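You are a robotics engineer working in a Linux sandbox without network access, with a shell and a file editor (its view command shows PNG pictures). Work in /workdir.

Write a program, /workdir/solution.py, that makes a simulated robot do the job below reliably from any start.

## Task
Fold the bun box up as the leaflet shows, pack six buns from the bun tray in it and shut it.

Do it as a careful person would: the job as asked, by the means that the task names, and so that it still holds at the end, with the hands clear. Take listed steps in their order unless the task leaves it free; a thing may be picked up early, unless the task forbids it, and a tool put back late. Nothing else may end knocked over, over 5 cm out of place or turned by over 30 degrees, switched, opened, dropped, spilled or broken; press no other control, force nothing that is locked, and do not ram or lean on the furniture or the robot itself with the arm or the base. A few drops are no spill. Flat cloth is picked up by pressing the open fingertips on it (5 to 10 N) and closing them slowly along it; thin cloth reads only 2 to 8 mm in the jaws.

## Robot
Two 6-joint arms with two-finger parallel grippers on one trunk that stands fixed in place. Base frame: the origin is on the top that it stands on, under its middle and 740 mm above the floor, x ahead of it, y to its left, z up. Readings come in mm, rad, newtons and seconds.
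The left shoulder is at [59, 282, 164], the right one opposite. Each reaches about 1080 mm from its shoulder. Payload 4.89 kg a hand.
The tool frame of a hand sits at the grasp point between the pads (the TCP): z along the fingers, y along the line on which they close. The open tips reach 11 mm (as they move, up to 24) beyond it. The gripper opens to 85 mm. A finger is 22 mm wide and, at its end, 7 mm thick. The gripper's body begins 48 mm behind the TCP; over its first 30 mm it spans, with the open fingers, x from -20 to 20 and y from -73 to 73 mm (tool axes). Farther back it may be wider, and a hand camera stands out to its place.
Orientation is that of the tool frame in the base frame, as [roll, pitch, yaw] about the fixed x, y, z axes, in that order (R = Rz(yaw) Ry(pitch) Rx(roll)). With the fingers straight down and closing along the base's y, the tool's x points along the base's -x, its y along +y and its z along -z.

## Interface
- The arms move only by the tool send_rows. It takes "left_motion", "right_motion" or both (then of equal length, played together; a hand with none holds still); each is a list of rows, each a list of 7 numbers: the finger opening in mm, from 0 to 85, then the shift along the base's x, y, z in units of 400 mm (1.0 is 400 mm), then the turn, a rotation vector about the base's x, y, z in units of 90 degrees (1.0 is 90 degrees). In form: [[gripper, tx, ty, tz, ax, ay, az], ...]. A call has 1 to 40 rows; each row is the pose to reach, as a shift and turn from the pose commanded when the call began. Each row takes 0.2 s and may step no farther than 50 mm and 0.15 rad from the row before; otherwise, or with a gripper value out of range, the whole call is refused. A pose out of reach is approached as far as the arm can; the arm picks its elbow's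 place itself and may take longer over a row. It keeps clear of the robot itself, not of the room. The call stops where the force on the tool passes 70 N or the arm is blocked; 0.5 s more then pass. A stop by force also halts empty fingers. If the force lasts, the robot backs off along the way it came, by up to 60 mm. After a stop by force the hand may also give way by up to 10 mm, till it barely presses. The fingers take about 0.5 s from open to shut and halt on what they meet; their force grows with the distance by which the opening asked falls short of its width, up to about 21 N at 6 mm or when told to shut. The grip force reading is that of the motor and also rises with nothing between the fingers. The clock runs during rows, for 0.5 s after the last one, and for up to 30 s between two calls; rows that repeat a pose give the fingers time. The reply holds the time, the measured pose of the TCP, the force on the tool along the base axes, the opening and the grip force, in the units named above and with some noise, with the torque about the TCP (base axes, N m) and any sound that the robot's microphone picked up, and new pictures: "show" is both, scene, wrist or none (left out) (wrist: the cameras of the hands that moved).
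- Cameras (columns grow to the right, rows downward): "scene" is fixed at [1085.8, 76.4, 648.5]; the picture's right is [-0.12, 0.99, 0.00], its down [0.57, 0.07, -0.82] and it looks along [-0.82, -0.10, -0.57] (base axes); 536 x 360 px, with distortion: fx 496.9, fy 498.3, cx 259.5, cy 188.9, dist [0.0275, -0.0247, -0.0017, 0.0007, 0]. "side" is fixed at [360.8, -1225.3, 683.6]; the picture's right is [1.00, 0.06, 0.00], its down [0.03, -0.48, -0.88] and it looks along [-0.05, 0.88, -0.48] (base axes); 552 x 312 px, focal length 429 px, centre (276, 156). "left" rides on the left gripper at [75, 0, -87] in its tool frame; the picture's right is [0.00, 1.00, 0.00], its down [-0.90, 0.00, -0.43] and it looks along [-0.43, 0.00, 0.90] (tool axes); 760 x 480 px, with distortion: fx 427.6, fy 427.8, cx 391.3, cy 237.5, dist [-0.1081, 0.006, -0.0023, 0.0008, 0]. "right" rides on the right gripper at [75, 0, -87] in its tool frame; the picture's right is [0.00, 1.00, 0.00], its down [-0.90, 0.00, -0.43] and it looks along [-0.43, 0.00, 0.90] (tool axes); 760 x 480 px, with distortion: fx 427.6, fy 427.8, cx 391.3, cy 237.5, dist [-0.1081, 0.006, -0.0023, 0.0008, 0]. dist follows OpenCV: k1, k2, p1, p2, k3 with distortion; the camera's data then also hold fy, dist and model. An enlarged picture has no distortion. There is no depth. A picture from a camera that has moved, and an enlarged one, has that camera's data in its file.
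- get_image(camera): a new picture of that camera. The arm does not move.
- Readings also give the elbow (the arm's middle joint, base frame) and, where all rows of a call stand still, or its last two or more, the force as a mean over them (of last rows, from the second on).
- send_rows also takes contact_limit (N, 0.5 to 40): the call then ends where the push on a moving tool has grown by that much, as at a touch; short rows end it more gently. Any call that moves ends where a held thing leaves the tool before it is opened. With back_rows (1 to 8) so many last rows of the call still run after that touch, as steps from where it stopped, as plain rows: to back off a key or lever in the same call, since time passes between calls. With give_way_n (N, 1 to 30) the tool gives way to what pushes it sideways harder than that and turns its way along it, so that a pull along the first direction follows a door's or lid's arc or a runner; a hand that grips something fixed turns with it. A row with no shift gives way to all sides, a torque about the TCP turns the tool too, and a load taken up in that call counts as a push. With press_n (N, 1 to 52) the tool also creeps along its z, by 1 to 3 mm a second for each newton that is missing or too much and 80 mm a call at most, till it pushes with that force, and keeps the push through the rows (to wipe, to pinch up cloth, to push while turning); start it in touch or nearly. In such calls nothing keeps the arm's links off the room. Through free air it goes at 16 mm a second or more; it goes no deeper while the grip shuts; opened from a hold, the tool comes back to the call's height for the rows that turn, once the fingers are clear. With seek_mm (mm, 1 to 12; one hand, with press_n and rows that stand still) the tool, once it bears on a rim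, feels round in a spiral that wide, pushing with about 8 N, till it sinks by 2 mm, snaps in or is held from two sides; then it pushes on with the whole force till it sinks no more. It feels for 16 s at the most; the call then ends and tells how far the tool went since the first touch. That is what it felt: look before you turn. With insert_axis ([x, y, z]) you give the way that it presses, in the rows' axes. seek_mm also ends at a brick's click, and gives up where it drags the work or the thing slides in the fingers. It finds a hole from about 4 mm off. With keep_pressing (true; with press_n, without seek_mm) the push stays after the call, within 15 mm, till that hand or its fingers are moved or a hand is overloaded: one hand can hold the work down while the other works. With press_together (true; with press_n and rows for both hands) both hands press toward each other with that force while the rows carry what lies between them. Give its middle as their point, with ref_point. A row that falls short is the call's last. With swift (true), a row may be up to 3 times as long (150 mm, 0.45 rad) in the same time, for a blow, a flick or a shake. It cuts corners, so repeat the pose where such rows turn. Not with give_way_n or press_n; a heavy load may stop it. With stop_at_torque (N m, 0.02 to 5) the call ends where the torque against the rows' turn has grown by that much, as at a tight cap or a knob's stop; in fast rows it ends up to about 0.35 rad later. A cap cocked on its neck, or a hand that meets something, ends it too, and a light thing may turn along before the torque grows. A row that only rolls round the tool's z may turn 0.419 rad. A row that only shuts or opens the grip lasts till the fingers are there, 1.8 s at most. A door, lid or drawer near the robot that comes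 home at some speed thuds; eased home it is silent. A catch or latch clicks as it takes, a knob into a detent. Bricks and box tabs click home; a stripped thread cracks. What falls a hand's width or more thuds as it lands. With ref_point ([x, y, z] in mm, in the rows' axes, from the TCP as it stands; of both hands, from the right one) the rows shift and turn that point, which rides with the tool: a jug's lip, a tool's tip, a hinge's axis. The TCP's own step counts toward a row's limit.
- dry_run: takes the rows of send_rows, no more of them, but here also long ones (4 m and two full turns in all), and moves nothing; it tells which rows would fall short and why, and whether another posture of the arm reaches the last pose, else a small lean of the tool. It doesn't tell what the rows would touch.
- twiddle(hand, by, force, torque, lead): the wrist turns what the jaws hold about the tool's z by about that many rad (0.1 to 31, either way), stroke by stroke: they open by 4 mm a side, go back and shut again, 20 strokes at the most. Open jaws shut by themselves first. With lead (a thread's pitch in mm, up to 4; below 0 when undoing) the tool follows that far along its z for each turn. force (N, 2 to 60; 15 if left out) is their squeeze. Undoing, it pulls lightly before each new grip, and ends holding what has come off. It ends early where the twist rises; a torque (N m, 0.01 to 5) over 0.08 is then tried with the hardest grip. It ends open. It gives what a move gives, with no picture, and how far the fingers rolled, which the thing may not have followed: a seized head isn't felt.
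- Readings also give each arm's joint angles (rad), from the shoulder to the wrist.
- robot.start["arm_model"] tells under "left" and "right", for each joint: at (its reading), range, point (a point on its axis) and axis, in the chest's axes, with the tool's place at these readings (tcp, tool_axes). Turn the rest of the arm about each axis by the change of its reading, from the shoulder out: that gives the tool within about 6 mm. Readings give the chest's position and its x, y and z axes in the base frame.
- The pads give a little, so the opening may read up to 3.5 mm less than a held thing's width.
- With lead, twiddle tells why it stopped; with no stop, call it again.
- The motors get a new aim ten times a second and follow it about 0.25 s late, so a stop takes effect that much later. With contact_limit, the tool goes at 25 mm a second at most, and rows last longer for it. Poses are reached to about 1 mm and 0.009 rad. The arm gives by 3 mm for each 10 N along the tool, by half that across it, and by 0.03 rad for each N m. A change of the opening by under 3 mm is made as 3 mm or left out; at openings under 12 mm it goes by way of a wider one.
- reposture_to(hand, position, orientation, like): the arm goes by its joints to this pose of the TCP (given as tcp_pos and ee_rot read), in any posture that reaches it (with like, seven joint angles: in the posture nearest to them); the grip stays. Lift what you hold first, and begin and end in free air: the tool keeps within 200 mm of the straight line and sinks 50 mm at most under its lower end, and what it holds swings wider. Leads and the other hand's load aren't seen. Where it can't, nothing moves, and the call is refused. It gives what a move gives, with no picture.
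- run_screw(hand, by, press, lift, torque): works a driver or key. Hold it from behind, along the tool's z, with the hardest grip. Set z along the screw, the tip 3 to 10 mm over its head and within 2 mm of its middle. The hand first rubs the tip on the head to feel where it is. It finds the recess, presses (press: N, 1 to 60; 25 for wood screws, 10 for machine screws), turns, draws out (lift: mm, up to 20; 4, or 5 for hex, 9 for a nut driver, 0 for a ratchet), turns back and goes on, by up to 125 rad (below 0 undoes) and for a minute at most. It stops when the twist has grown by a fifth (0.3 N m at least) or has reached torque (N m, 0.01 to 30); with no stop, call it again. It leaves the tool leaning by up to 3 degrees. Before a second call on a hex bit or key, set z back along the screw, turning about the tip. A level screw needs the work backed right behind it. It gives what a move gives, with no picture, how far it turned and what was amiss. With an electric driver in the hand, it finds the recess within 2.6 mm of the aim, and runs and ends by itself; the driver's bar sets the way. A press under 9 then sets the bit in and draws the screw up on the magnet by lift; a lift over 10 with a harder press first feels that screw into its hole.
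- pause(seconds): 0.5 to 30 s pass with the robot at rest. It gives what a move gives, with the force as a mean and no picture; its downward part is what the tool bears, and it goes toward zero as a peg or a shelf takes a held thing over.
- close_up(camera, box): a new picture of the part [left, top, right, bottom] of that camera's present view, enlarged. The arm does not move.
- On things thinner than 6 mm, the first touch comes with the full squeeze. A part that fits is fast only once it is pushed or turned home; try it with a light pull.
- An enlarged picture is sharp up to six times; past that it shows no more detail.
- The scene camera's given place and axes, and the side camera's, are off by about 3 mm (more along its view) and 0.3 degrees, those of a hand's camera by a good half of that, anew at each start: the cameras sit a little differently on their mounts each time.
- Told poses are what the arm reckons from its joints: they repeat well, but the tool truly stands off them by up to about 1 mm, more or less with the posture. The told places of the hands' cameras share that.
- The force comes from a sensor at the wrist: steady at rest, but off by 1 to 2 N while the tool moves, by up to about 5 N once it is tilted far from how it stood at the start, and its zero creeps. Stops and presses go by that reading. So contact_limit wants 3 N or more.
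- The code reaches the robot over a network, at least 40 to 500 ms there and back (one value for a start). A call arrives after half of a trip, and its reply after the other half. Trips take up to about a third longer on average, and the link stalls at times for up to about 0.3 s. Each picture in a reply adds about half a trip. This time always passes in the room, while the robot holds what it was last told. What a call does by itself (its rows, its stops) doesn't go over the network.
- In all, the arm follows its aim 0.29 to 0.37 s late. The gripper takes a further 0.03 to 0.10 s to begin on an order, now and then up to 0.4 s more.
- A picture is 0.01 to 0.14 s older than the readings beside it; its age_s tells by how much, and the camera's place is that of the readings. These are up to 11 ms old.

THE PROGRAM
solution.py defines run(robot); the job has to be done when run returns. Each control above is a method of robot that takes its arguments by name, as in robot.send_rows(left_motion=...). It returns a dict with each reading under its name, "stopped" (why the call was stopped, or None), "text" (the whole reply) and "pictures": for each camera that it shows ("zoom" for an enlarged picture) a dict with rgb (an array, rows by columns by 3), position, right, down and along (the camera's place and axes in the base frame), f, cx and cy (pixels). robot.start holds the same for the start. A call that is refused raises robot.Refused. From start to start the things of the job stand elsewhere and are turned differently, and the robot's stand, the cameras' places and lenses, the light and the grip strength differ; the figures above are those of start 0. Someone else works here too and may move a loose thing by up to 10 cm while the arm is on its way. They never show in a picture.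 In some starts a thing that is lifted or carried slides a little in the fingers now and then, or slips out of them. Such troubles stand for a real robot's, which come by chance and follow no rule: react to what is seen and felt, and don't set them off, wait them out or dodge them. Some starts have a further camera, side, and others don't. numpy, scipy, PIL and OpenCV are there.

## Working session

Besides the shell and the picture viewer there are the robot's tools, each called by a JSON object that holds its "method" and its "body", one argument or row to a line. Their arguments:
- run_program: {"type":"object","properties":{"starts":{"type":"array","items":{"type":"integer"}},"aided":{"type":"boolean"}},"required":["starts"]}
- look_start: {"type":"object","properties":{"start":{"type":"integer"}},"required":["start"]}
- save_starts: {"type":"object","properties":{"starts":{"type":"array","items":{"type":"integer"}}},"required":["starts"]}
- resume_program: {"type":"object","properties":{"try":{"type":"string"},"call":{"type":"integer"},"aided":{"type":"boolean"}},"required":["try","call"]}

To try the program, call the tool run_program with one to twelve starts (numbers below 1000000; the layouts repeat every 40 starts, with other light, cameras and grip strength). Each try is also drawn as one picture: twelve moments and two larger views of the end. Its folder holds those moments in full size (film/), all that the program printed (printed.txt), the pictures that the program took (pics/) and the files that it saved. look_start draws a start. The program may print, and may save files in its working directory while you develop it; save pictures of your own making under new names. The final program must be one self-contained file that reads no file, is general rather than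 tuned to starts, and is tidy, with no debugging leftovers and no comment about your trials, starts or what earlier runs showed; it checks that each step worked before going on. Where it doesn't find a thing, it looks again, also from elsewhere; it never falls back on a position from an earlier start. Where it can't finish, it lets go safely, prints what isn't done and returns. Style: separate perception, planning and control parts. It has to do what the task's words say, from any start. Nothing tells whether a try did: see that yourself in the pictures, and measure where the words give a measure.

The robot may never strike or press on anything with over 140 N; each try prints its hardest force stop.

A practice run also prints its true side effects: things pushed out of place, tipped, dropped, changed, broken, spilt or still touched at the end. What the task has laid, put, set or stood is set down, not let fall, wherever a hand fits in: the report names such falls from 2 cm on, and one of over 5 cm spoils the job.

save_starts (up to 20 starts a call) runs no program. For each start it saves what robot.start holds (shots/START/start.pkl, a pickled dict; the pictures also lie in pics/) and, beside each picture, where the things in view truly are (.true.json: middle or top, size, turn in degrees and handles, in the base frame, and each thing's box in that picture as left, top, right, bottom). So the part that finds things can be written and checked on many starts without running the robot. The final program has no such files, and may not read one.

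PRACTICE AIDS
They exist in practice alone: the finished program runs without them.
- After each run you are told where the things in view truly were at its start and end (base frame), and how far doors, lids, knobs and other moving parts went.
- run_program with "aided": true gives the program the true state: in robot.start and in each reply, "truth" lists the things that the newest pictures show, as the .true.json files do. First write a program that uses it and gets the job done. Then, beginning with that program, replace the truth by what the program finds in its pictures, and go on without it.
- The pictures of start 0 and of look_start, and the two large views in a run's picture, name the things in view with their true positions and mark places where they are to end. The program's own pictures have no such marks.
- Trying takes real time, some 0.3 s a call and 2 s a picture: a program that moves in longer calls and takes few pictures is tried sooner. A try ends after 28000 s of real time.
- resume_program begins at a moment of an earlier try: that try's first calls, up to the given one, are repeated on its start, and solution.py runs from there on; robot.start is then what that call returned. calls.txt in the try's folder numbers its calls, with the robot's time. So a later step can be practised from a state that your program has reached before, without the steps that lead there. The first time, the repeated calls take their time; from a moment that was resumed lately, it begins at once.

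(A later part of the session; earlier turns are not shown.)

```bash
cd /workdir && cat tmp/p3.py | head -30; cat tmp/lay.py | head -20; sed -n 1,60p tmp/mock.py
```

```text
# planner only, pretending that the flat blank can be turned
import sys,glob,pickle,time
for f in sorted(glob.glob('/workdir/src/*.py')): exec(compile(open(f).read().replace("np.arange(-36, 36) if folds else [0]","np.arange(-36, 36)"),f,'exec'),globals())
W=pickle.load(open('/workdir/tmp/worlds.pkl','rb'))
def short(n): return ''.join(w[0] for w in n.split())+(n[-3] if 'wing' in n else n[1] if ' ' not in n else '')
for n in map(int,sys.argv[1:]):
    w=W[n];r=Room(w['edge'],w['leaflet'],w['tray'],list(to_world(w['tray'],TRAY_PLACES)))
    t=time.time()
    buns=tuple({Task('bun',tuple(h for h in HANDS if plan_bun_grip(r,r.things(b),h,b))) for b in r.buns})
    stages=tuple(tuple(Task(x,HANDS) for x in s) for s in STAGES)+(buns,(Task('lid',HANDS),))
    p=Planner(r,Counter(),np.random.default_rng(0));T=p.plan(State(vec(*w['box']),{},stages))
    ok=T and not T[-1].then.stages
    s=' '.join(''.join(f">{m.hand[0]}{'t' if m.grip.lean else ''}" for m in x.carries)+short(x.choice.step.name)+x.choice.hand[0].upper() for x in T)
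    print(n,np.round(r.swings['left']),'OK' if ok else 'FAIL',f'cost {sum(x.choice.cost for x in T):.0f} carries {sum(len(x.carries) for x in T)}',s,np.round(w['box']),T and np.round(T[0].then.spot).tolist(),f'{time.time()-t:.0f}s',flush=True)
import json,glob,numpy as np,cv2,pickle
def layout(i):
    T={};B=[]
    for f in sorted(glob.glob(f'shots/{i}/pics/*.true.json')):
        for t in json.load(open(f))['things']:
            if t['name']=='bun':
                if not any(np.linalg.norm(np.array(t['centre'])-b)<5 for b in B): B.append(np.array(t['centre']))
            else: T[t['name']]=t
    return T,B
HALF=[(0,-182),(96,-182),(101,-125),(101,-129),(149,-129),(150,0),(149,129),(99,129),(95,131),(139,179),(139,240),(95,257),(90,263),(80,306),(0,306)]
OUT=np.array(HALF+[(-x,y) for x,y in HALF[::-1]],float)
if __name__=='__main__':
    import sys;sys.path.insert(0,'tmp');import vis
    tiles=[]
    for i in range(40):
        T,B=layout(i);b=T['bun box']
        s=0.25;xr=(-300,900);yr=(-750,650)
        ims=[]
        for cam in('scene','side','left','right'):
            try:c=vis.load(f'shots/{i}/pics/000_{cam}.png')
import sys,glob,pickle,time,traceback
for f in sorted(glob.glob('/workdir/src/*.py')): exec(compile(open(f).read(),f,'exec'),globals())
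np.set_printoptions(precision=0,suppress=True,linewidth=200)
W=pickle.load(open('/workdir/tmp/worlds.pkl','rb'))
class Mock:
    class Refused(Exception): pass
    def __init__(s,n):
        s.r=dict(pickle.load(open(f'/workdir/shots/{n}/start.pkl','rb')));s.start=dict(s.r);s.rows=0;s.calls=0;s.worst=[];s.job=None
    def pose(s,h): return Pose(vec(*s.r[h+'_tcp_pos']),Rotation.from_euler('xyz',s.r[h+'_ee_rot']).as_matrix(),max(0,s.r[h+'_finger_gap']))
    def send_rows(s,**k):
        h='left' if 'left_motion' in k else 'right';M=np.array(k[h+'_motion']);p=s.pose(h);s.rows+=len(M);s.calls+=1
        assert len(M)<=40
        P=Pose(p.p+M[:,1:4]*400,Rotation.from_rotvec(M[:,4:]*np.pi/2).as_matrix()@p.R,M[:,0])
        a=Arm(h,P);o=Caution().between(a.body,Arm(other(h),s.pose(other(h))).body).min()+8
        m=s.job.room.arm_margin(a,capsules(((0,0,-99),(0,0,-99),1))).min()
        if min(o,m)<-3: s.worst.append(f"{'/'.join([f.name for f in traceback.extract_stack()[:-1] if f.name not in ('call','move','fly')][-2:])}:{h[0]}:{o:.0f},{m:.0f}")
        s.r={**s.r,h+'_tcp_pos':P.p[-1],h+'_ee_rot':Rotation.from_matrix(P.R[-1]).as_euler('xyz'),h+'_finger_gap':M[-1,0],'text':'heard: click','stopped':None}
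        return s.r
    def pause(s,seconds): s.rows+=seconds*5;return s.r
def survey(j):
    j.spot=vec(*w['box']);j.room=Room(w['edge'],w['leaflet'],w['tray'],list(to_world(w['tray'],TRAY_PLACES)),j.caution);j.arms.robot.job=j
Job.survey=survey
Job.find_box=lambda j,*a,**k:([],Fit(j.spot,a[0] if a else j.folds,1,1))
Job.find_leaflet=lambda j:j.go_to_rest()
shows_bun=lambda *a:1
Job.fit=lambda j,*a:Fit(j.spot,j.folds,1,1)
shows_rather=lambda *a:1
find_buns=lambda *a:list(job.room.buns)+[to_world(job.spot,Pack.PLACES[i]*(1,1,0)) for i in job.filled]
Arms.views=lambda *a:[None]
Arms.holds=lambda *a:True
Worker.bear_on_edge=lambda w,way:w.lower(way.start)
Worker.snap_in=lambda w,way:setattr(w.arms,'heard','click')
Mock.dry_run=lambda s,**k:{'text':''}
Arms.force=lambda *a:np.zeros(3)
Arms.press=lambda *a,**k:None
_g=Arms.grip
Arms.grip=lambda a,h,g:max(_g(a,h,g),3)
_sl=Job.slide_leaflet
def sl(j,goal): out.append(f'L{norm(goal[:2]-j.room.leaflet[:2]):.0f}');_sl(j,goal)
Job.slide_leaflet=sl
MOST_TRIES=3
def short(n): return ''.join(w[0] for w in n.split())+(n[-3] if 'wing' in n else n[1] if ' ' not in n else '')
_c=Job.carry
def carry(j,hand,grip,path): out.append(f">{hand[0]}{'t' if grip.lean else ''}({path[-1][0]:.0f},{path[-1][1]:.0f},{wrap(path[-1][2]):.0f})");_c(j,hand,grip,path)
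Job.carry=carry
_r=Job.get_ready
def ready(j):
    c=_r(j);out.append(f"{short(c.step.name)}{c.hand[0].upper()}");return c
Job.get_ready=ready
_h=Job.hand_over
Job.hand_over=lambda j:(out.append('H'+str([(b.round(),list(j.bun_grips(b))) for b in j.room.buns])),_h(j))[1]
_pr=plan_route;_pt=plan_travel;SP={}
def plan_route(*a):
    r=_pr(*a);SP[id(r[0])]=r[1];return r
def plan_travel(*a):
    t=time.time();r=_pt(*a);m=min([SP[id(x[1])] for x in r],default=15)
    if m<10 or time.time()-t>8: out.append(f'~{m:.0f}/{time.time()-t:.0f}s')
    return r
_m=Job.make_plan
Job.make_plan=lambda j:(out.append('P'),_m(j))[1]
```

{"method": "resume_program", "body": {
  "try": "067_start447",
  "call": 228,
  "aided": true
}}

```text
start 447: the program ran to its end; ended at 1272 s after 286 calls; force stops 0; side effects: none; picture: runs/070_start447/film.png
truly, at the start (base frame, mm): bun box middle [225.0, -55.0, 2.0], turned 27.0 degrees; bun middle [529.0, 257.0, 18.0], turned 172.0 degrees; bun box inside top [224.0, -53.0, 3.0], turned 27.0 degrees; bun middle [516.0, 168.0, 18.0], turned -54.0 degrees; bun middle [440.0, 270.0, 18.0], turned -121.0 degrees; bun middle [503.0, 79.0, 18.0], turned 80.0 degrees; bun middle [427.0, 181.0, 18.0], turned 13.0 degrees; bun middle [414.0, 92.0, 18.0], turned 147.0 degrees; bun tray middle [472.0, 175.0, 6.0], turned 172.0 degrees; bun box right front ear middle [381.0, -87.0, 2.0], turned to -0.0 degrees (shut 90.0, open 0.0); bun box right side middle [335.0, 2.0, 2.0], turned to 0.0 degrees (shut 90.0, open 0.0); bun box inner wall middle [297.0, -195.0, 2.0], turned to -0.0 degrees (shut 90.0, open 0.0); bun box wall top middle [284.0, -169.0, 2.0], turned to -0.0 degrees (shut 90.0, open 0.0); bun box front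 wall middle [270.0, -144.0, 2.0], turned to -0.0 degrees (shut 90.0, open 0.0); bun box right back ear middle [290.0, 90.0, 2.0], turned to 0.0 degrees (shut 90.0, open 0.0); bun box right lid wing middle [235.0, 173.0, 2.0], turned to 0.0 degrees (shut 90.0, open 0.0)
truly, at the end (base frame, mm): bun box middle [226.0, -274.0, 2.0], turned -7.0 degrees; bun middle [529.0, 257.0, 18.0], turned 172.0 degrees; bun box inside top [227.0, -272.0, 3.0], turned -7.0 degrees; bun middle [516.0, 168.0, 18.0], turned -54.0 degrees; bun middle [440.0, 270.0, 18.0], turned -121.0 degrees; bun middle [503.0, 79.0, 18.0], turned 80.0 degrees; bun middle [427.0, 181.0, 18.0], turned 13.0 degrees; bun middle [414.0, 92.0, 18.0], turned 147.0 degrees; bun box right lid wing middle [362.0, -99.0, 35.0], turned to 0.1 degrees (shut 90.0, open 0.0); bun tray middle [472.0, 175.0, 6.0], turned 172.0 degrees; bun box lid flap middle [258.0, -10.0, 75.0], turned to 1.2 degrees (shut 90.0, open 0.0); bun box right back ear middle [305.0, -210.0, 27.0], turned to 84.7 degrees (shut 90.0, open 0.0); bun box lid middle [248.0, -89.0, 33.0], turned to 27.5 degrees (shut 90.0, open 0.0); bun box right side middle [325.0, -286.0, 27.0], turned to 90.0 degrees (shut 90.0, open 0.0); bun box back wall middle [238.0, -175.0, 2.0], turned to -0.4 degrees (shut 90.0, open 0.0)
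truly, parts that move: bun box right front ear turns from 90 (shut) to 0 (open) degrees: -0 at the start, -68.3 to 144.2 on the way, 89.6 at the end; bun box right side turns from 90 (shut) to 0 (open) degrees: 0 at the start, 0 to 157.7 on the way, 90 at the end; bun box inner wall turns from 90 (shut) to 0 (open) degrees: -0 at the start, -0 to 109.2 on the way, 94.8 at the end; bun box wall top turns from 90 (shut) to 0 (open) degrees: -0 at the start, -0 to 97.4 on the way, 84.3 at the end; bun box front wall turns from 90 (shut) to 0 (open) degrees: -0 at the start, -0 to 90.5 on the way, 89.5 at the end; bun box right back ear turns from 90 (shut) to 0 (open) degrees: 0 at the start, -68.3 to 144.2 on the way, 84.7 at the end; bun box right lid wing turns from 90 (shut) to 0 (open) degrees: 0 at the start, 0 to 0.2 on the way, 0.1 at the end; bun box back wall turns from 90 (shut) to 0 (open) degrees: -0 at the start, -0.4 to 0.2 on the way, -0.4 at the end
```

```bash
cd /workdir; cut -c1-230 runs/070_start447/log.txt | grep -v STATE | head -60; grep -E "Trying|Giving|PLAN|CARRY" runs/070_start447/log.txt | cut -c1-200
```

```text
[228|0|700] PLANNED 6 True cost 734 35s
[228|0|700] CARRY left Pinch 0 [227.8 -55.   27.2] [ 252.8 -280.    -7.8]
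[230|575|741]    carry/travel r 17 [-334.5  131.3  330.6] F [0.0, -0.1, -0.3] O [1.2, -1.4, 0.6] g 0.0 23.8  
[232|579|748]    carry/travel l 16 [-99.7  -0.4 124.8] F [0.1, -0.8, -0.8] O [-0.2, 0.2, -0.2] g 36.0 0.0  
[235|579|753] look1 fit [227.9 -53.7  27. ] share 0.94 sd 2.1 ERR [ 0.9  1.3 -0. ] tilt 0 0.2s {'l side': 90.1, 'l fe': 89.6, 'l be': 87.1, 'wall top': 87.1, 'inner wall': 92.0, 'front wall': 89.4, 'r fe': 89.6}
[236|583|757]    lower/lower l 5 [-98.   -0.1  59.6] F [1.2, -0.9, 0.1] O [0.0, 0.3, -0.3] g 36.0 0.0  
[237|585|760]    pinch/grip l 3 [-98.   -0.1  59.5] F [0.9, -0.8, 0.2] O [-0.1, 0.1, -0.4] g 2.7 26.5  
[238|593|783]    carry/tow l 18 [-162.1 -155.9   60.3] F [0.4, -0.1, 0.3] O [0.0, 0.1, -0.4] g 2.7 26.9  
[239|595|786]    let_go/grip l 3 [-161.7 -155.9   60.3] F [0.5, -0.2, 0.6] O [-0.5, 0.1, -0.6] g 36.0 0.0  
[240|597|789]    leave/lift l 4 [-162.  -155.6  125.5] F [0.3, -0.1, 0.2] O [-0.2, 0.1, -0.2] g 36.0 0.1  
[243|597|794] look2 fit [ 253.2 -278.8   -8.1] share 0.96 sd 2.3 ERR [ 0.2  1.2 -0.1] tilt 0 0.2s {'l side': 89.8, 'l be': 87.1, 'l fe': 89.6, 'wall top': 87.1, 'inner wall': 92.1, 'front wall': 89.4, 'r fe': 89.6}
[243|597|794] PLAN back left cost 227 lean 0 (array([ 10.1, -70.5,  49.8]), 25) [ 252.8 -280.    -7.8]
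[245|602|799]    hover_over/travel l 12 [ -0.3 324.1 174.7] F [0.0, -0.7, -0.1] O [0.1, 0.2, -0.3] g 0.0 25.6  
[247|609|809]    hover_over/travel r 25 [ 10.1 -70.4 125.4] F [1.1, -0.1, -0.1] O [-0.2, -0.7, -0.2] g 36.0 0.1  
[250|609|812] look3 fit [ 252.5 -280.8   -7.5] share 0.94 sd 2.0 ERR [-0.5 -0.8  0.5] tilt 0 0.2s {'wall top': 87.1, 'inner wall': 92.1, 'front wall': 89.4, 'r fe': 89.6, 'l fe': 89.6, 'r side': 90.1, 'l side': 89.8}
[251|613|814]    lower/lower r 6 [ 10.4 -71.2  49.7] F [0.4, -0.1, 0.4] O [0.0, -0.5, -0.2] g 36.0 0.0  
[252|614|816]    pinch/grip r 3 [ 10.3 -71.2  49.8] F [0.2, 0.0, 0.7] O [0.0, -0.7, -0.1] g 9.5 31.8  
[254|617|820]    lower/lower l 8 [  0.5 324.3  29.8] F [-0.2, 0.0, -0.3] O [0.4, -0.4, 0.5] g 0.0 26.1  
[255|620|823]    bear_on_edge/feel_table l 7 [  0.3 324.1  23.8] F [-0.3, -0.8, 0.1] O [0.5, -0.7, 0.8] g 0.0 25.8 stopped in row 7 (left hand): TOUCH 
[256|622|828]    raise_back/bear_on_edge l 10 [ -0.4 315.9  23.8] F [0.4, 0.1, -0.6] O [0.1, -1.0, 0.4] g 0.0 22.5 stopped in row 9 (left hand): TOUCH 
[257|628|840]    raise_back/bear_on_edge l 25 [  0.3 318.9  23.8] F [0.6, -0.4, 0.6] O [0.4, -0.9, 0.1] g 0.0 25.9  
[258|630|845]    raise_back/bear_on_edge l 5 [ -0.3 314.7  24. ] F [1.4, 3.1, 0.1] O [0.1, -3.9, 0.2] g 0.0 22.2  
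[259|632|848]    raise_back/bear_on_edge l 3 [  0.3 314.   23.5] F [0.6, -0.2, -0.2] O [0.2, -1.2, -0.2] g 0.0 22.1 stopped in row 3 (left hand): TOUCH 
[260|638|860]    raise_back/bear_on_edge l 25 [ -0.2 317.1  23.8] F [0.7, -0.5, -0.3] O [0.7, -0.5, 0.3] g 0.0 25.3  
[261|640|863]    raise_back/bear_on_edge l 5 [ -0.2 312.6  23.9] F [1.3, 3.0, 0.9] O [-0.1, -4.2, 0.6] g 0.0 22.3  
[262|641|867]    raise_back/bear_on_edge l 3 [ -0.4 312.1  23.7] F [0.1, -0.2, -0.2] O [0.5, -1.0, 0.6] g 0.0 26.1 stopped in row 3 (left hand): TOUCH 
[263|647|877]    raise_back/bear_on_edge l 25 [  0.3 314.8  24.1] F [0.1, -0.5, -0.6] O [1.2, -0.9, 0.3] g 0.0 26.2  
[264|649|881]    raise_back/bear_on_edge l 5 [  0.4 310.8  24. ] F [0.5, 3.8, 0.4] O [0.1, -4.8, 0.7] g 0.0 22.3  
[265|650|883]    raise_back/bear_on_edge l 3 [  0.  310.3  23.9] F [0.2, 0.0, -0.3] O [0.3, -1.5, 0.8] g 0.0 26.2 stopped in row 3 (left hand): TOUCH 
[266|656|893]    raise_back/bear_on_edge l 25 [  0.9 312.9  24.1] F [-0.3, -0.1, -0.3] O [0.8, -0.8, 0.7] g 0.0 25.9  
[267|658|896]    raise_back/bear_on_edge l 5 [  0.5 309.1  24.3] F [1.8, 5.3, 0.2] O [0.1, -5.8, 0.9] g 0.0 21.8  
[268|663|903]    fold/raise_back l 17 [  1.3 301.8 101.1] F [1.8, 4.0, 1.0] O [0.2, -4.9, -0.1] g 0.0 22.1  
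[269|669|911]    fold/raise_back l 25 [  0.2  23.8 206.5] F [0.8, -1.7, 0.5] O [0.8, -0.4, 0.0] g 0.0 25.9  
[271|684|929]    fold/raise_back l 18 [  0.3 284.5 159.2] F [0.7, -1.0, -0.1] O [0.5, -1.0, 0.4] g 0.0 25.8  
[272|686|932]    leave/lift l 3 [  0.  284.8 175.3] F [0.7, -1.7, 0.7] O [0.5, -0.2, 0.8] g 0.0 25.9  
[273|688|935]    let_go/grip r 3 [ 11.1 -76.6  50.4] F [0.4, -0.4, 0.1] O [1.0, -1.9, 0.7] g 36.4 0.1  
[274|689|936]    leave/lift r 4 [ 10.6 -76.6 126.2] F [0.4, -0.4, -0.2] O [0.9, -1.7, 0.6] g 36.4 0.0  
[277|689|942] look4 fit [ 252.  -288.3   -6.7] share 0.53 sd 2.9 ERR [-0.  -1.3  0.3] tilt 0 0.2s {'wall top': 86.4, 'inner wall': 92.8, 'front wall': 89.5, 'r fe': 89.6, 'l fe': 89.6, 'lid flap': 1.0, 'r side': 90.1, 'l side': 89
[277|689|942] look4 fit [ 250.6 -288.6   -6.7] share 0.73 sd 2.1 ERR [-1.4 -1.6  0.3] tilt 0 0.1s {'wall top': 86.4, 'inner wall': 92.8, 'front wall': 89.5, 'r fe': 89.6, 'l fe': 89.6, 'lid flap': 1.0, 'r side': 90.1, 'l side': 89
[277|689|942] rather -0.90
[277|689|942] Trying again: the back has not stayed.
[278|693|944]    let_go/grip r 3 [ 10.6 -68.9 126.2] F [0.5, -0.5, -0.3] O [1.2, -1.6, 0.4] g 48.3 0.0  
[281|693|948] look5 fit [ 250.6 -288.4   -6.7] share 0.71 sd 2.1 ERR [-1.4 -1.4  0.3] tilt 0 0.2s {'wall top': 86.4, 'inner wall': 92.8, 'front wall': 89.5, 'r fe': 89.6, 'l fe': 89.6, 'lid flap': 1.0, 'r side': 90.1, 'l side': 89
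[281|693|959] PLANNED 6 True cost 560 10s
[281|693|959] PLAN back left cost 80 lean 0 (array([ 10.1, -70.5,  49.8]), 25) [ 250.6 -288.4   -6.7]
[283|708|973]    hover_over/travel l 7 [  0.2 324.1 175.2] F [0.9, 0.0, -0.3] O [0.5, -0.3, -0.1] g 0.0 25.6  
[285|710|975]    hover_over/travel r 3 [ 10.8 -70.1 125. ] F [0.5, -0.2, -0.1] O [0.6, -0.2, 0.0] g 36.4 0.1  
[288|710|979] look6 fit [ 251.8 -288.7   -6.8] share 0.68 sd 2.6 ERR [-0.2 -1.7  0.2] tilt 0 0.2s {'wall top': 86.4, 'inner wall': 92.8, 'front wall': 89.5, 'r fe': 89.6, 'l fe': 89.6, 'lid flap': 1.0, 'r side': 90.1, 'l side': 89
[289|714|982]    lower/lower r 6 [ 10.  -70.9  49.7] F [0.6, -0.4, 0.1] O [0.1, 0.0, -0.2] g 36.4 0.0  
[290|716|986]    pinch/grip r 3 [ 10.  -70.9  49.7] F [0.9, -0.5, 0.0] O [0.9, 0.1, -0.4] g 9.5 32.0  
[292|719|992]    lower/lower l 8 [  0.1 324.8  29.3] F [-0.4, -0.8, -0.3] O [0.5, -0.4, 0.3] g 0.0 25.7  
[293|721|996]    bear_on_edge/feel_table l 7 [  0.1 324.5  23.7] F [-0.3, -0.4, 0.5] O [0.6, -0.7, 0.1] g 0.0 25.7 stopped in row 7 (left hand): TOUCH 
[294|724|1002]    raise_back/bear_on_edge l 11 [ -0.2 313.7  23.9] F [-0.1, 0.2, 0.6] O [0.2, -0.8, 0.5] g 0.0 26.0 stopped in row 11 (left hand): TOUCH 
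[295|730|1013]    raise_back/bear_on_edge l 25 [ -0.1 316.8  23.6] F [-0.3, -0.5, 0.5] O [0.4, -0.5, 0.6] g 0.0 25.6  
[296|732|1017]    raise_back/bear_on_edge l 5 [  0.2 312.1  23.6] F [1.0, 5.3, 2.0] O [0.4, -5.8, 0.5] g 0.0 22.1  
[297|736|1026]    fold/raise_back l 17 [  0.2 304.3 100.9] F [0.5, -0.5, -0.2] O [1.0, -0.8, 0.1] g 0.0 25.7  
[298|742|1039]    fold/raise_back l 25 [  0.4  27.9 205.9] F [0.9, -1.0, 0.3] O [0.9, -0.6, -0.1] g 0.0 25.2  
[300|758|1066]    fold/raise_back l 18 [ -0.2 287.9 158.6] F [0.3, -1.2, 1.2] O [0.7, -0.6, 0.1] g 0.0 25.6  
[301|759|1069]    leave/lift l 3 [ -0.1 288.1 174.6] F [0.4, -1.1, 0.6] O [1.0, -0.7, 0.1] g 0.0 25.9  
[302|761|1072]    let_go/grip r 3 [ 10.1 -71.8  49.9] F [0.6, -0.3, 0.2] O [0.0, -1.2, 0.4] g 36.4 0.0  
[228|0|700] PLANNED 6 True cost 734 35s
[228|0|700] CARRY left Pinch 0 [227.8 -55.   27.2] [ 252.8 -280.    -7.8]
[243|597|794] PLAN back left cost 227 lean 0 (array([ 10.1, -70.5,  49.8]), 25) [ 252.8 -280.    -7.8]
[277|689|942] Trying again: the back has not stayed.
[281|693|959] PLANNED 6 True cost 560 10s
[281|693|959] PLAN back left cost 80 lean 0 (array([ 10.1, -70.5,  49.8]), 25) [ 250.6 -288.4   -6.7]
[306|763|1079] Trying again: the back has not stayed.
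[310|767|1095] PLANNED 6 True cost 518 9s
[310|767|1095] PLAN back left cost 110 lean 0 (array([ 10.1, -70.5,  49.8]), 25) [ 250.5 -290.8   -6.8]
[341|854|1243] Trying again: the back has not stayed.
[345|858|1257] PLANNED 6 True cost 619 10s
[345|858|1257] PLAN back left cost 140 lean 0 (array([ 10.1, -70.5,  49.8]), 25) [ 249.9 -293.9   -6.2]
[369|921|1337] Trying again: the finger does not find the card's edge.
[373|923|1358] PLANNED 6 True cost 492 11s
[373|923|1358] CARRY left Pinch 0 [ 250.2 -296.6   -5.7] [ 225.2 -271.6   -5.7]
[388|960|1402] PLAN back left cost 164 lean 0 (array([ 50.1, -70.5,  49.8]), 25) [ 225.2 -271.6   -5.7]
[409|1009|1469] Trying again: the finger does not find the card's edge.
[413|1011|1487] PLANNED 6 True cost 478 10s
[413|1011|1487] PLAN back left cost 80 lean 0 (array([ 50.1, -70.5,  49.8]), 25) [ 227.6 -274.2  354.5]
[441|1091|1596] Trying again: the back has not stayed.
[445|1095|1611] PLANNED 6 True cost 490 10s
[445|1095|1612] PLAN back left cost 110 lean 0 (array([ 50.1, -70.5,  49.8]), 25) [ 224.3 -274.1  354.1]
[476|1184|1728] Giving up: the back has not stayed. Not done: back, left wing, right wing, flap, buns, lid.
```

```bash
cd /workdir && cp tmp/solution_069.py solution.py && python3 -m py_compile solution.py && for d in runs/069_start*; do cmp solution.py $d/solution.py && echo "same as $d: $(tr '\n' ' ' < $d/printed.txt)"; done; grep -cE "open\(|pickle|RESUME|truth" solution.py
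```

```text
same as runs/069_start521: 
same as runs/069_start523: Trying again: the right wing has not stayed. 
same as runs/069_start525: Trying again: the jaws did not get the bun. Trying again: the left hand: stopped in row 4 (left hand): the held thing left the tool; the commanded pose is now the measured one. 
same as runs/069_start527: Trying again: the jaws did not get the bun. 
same as runs/069_start529: 
same as runs/069_start533: 
same as runs/069_start536: 
same as runs/069_start537: 
same as runs/069_start542: 
same as runs/069_start549: 
same as runs/069_start551: Trying again: a finger came down on something. Trying again: the right hand: stopped in row 5 (right hand): the held thing left the tool; the commanded pose is now the measured one. 
same as runs/069_start555: 
0
```

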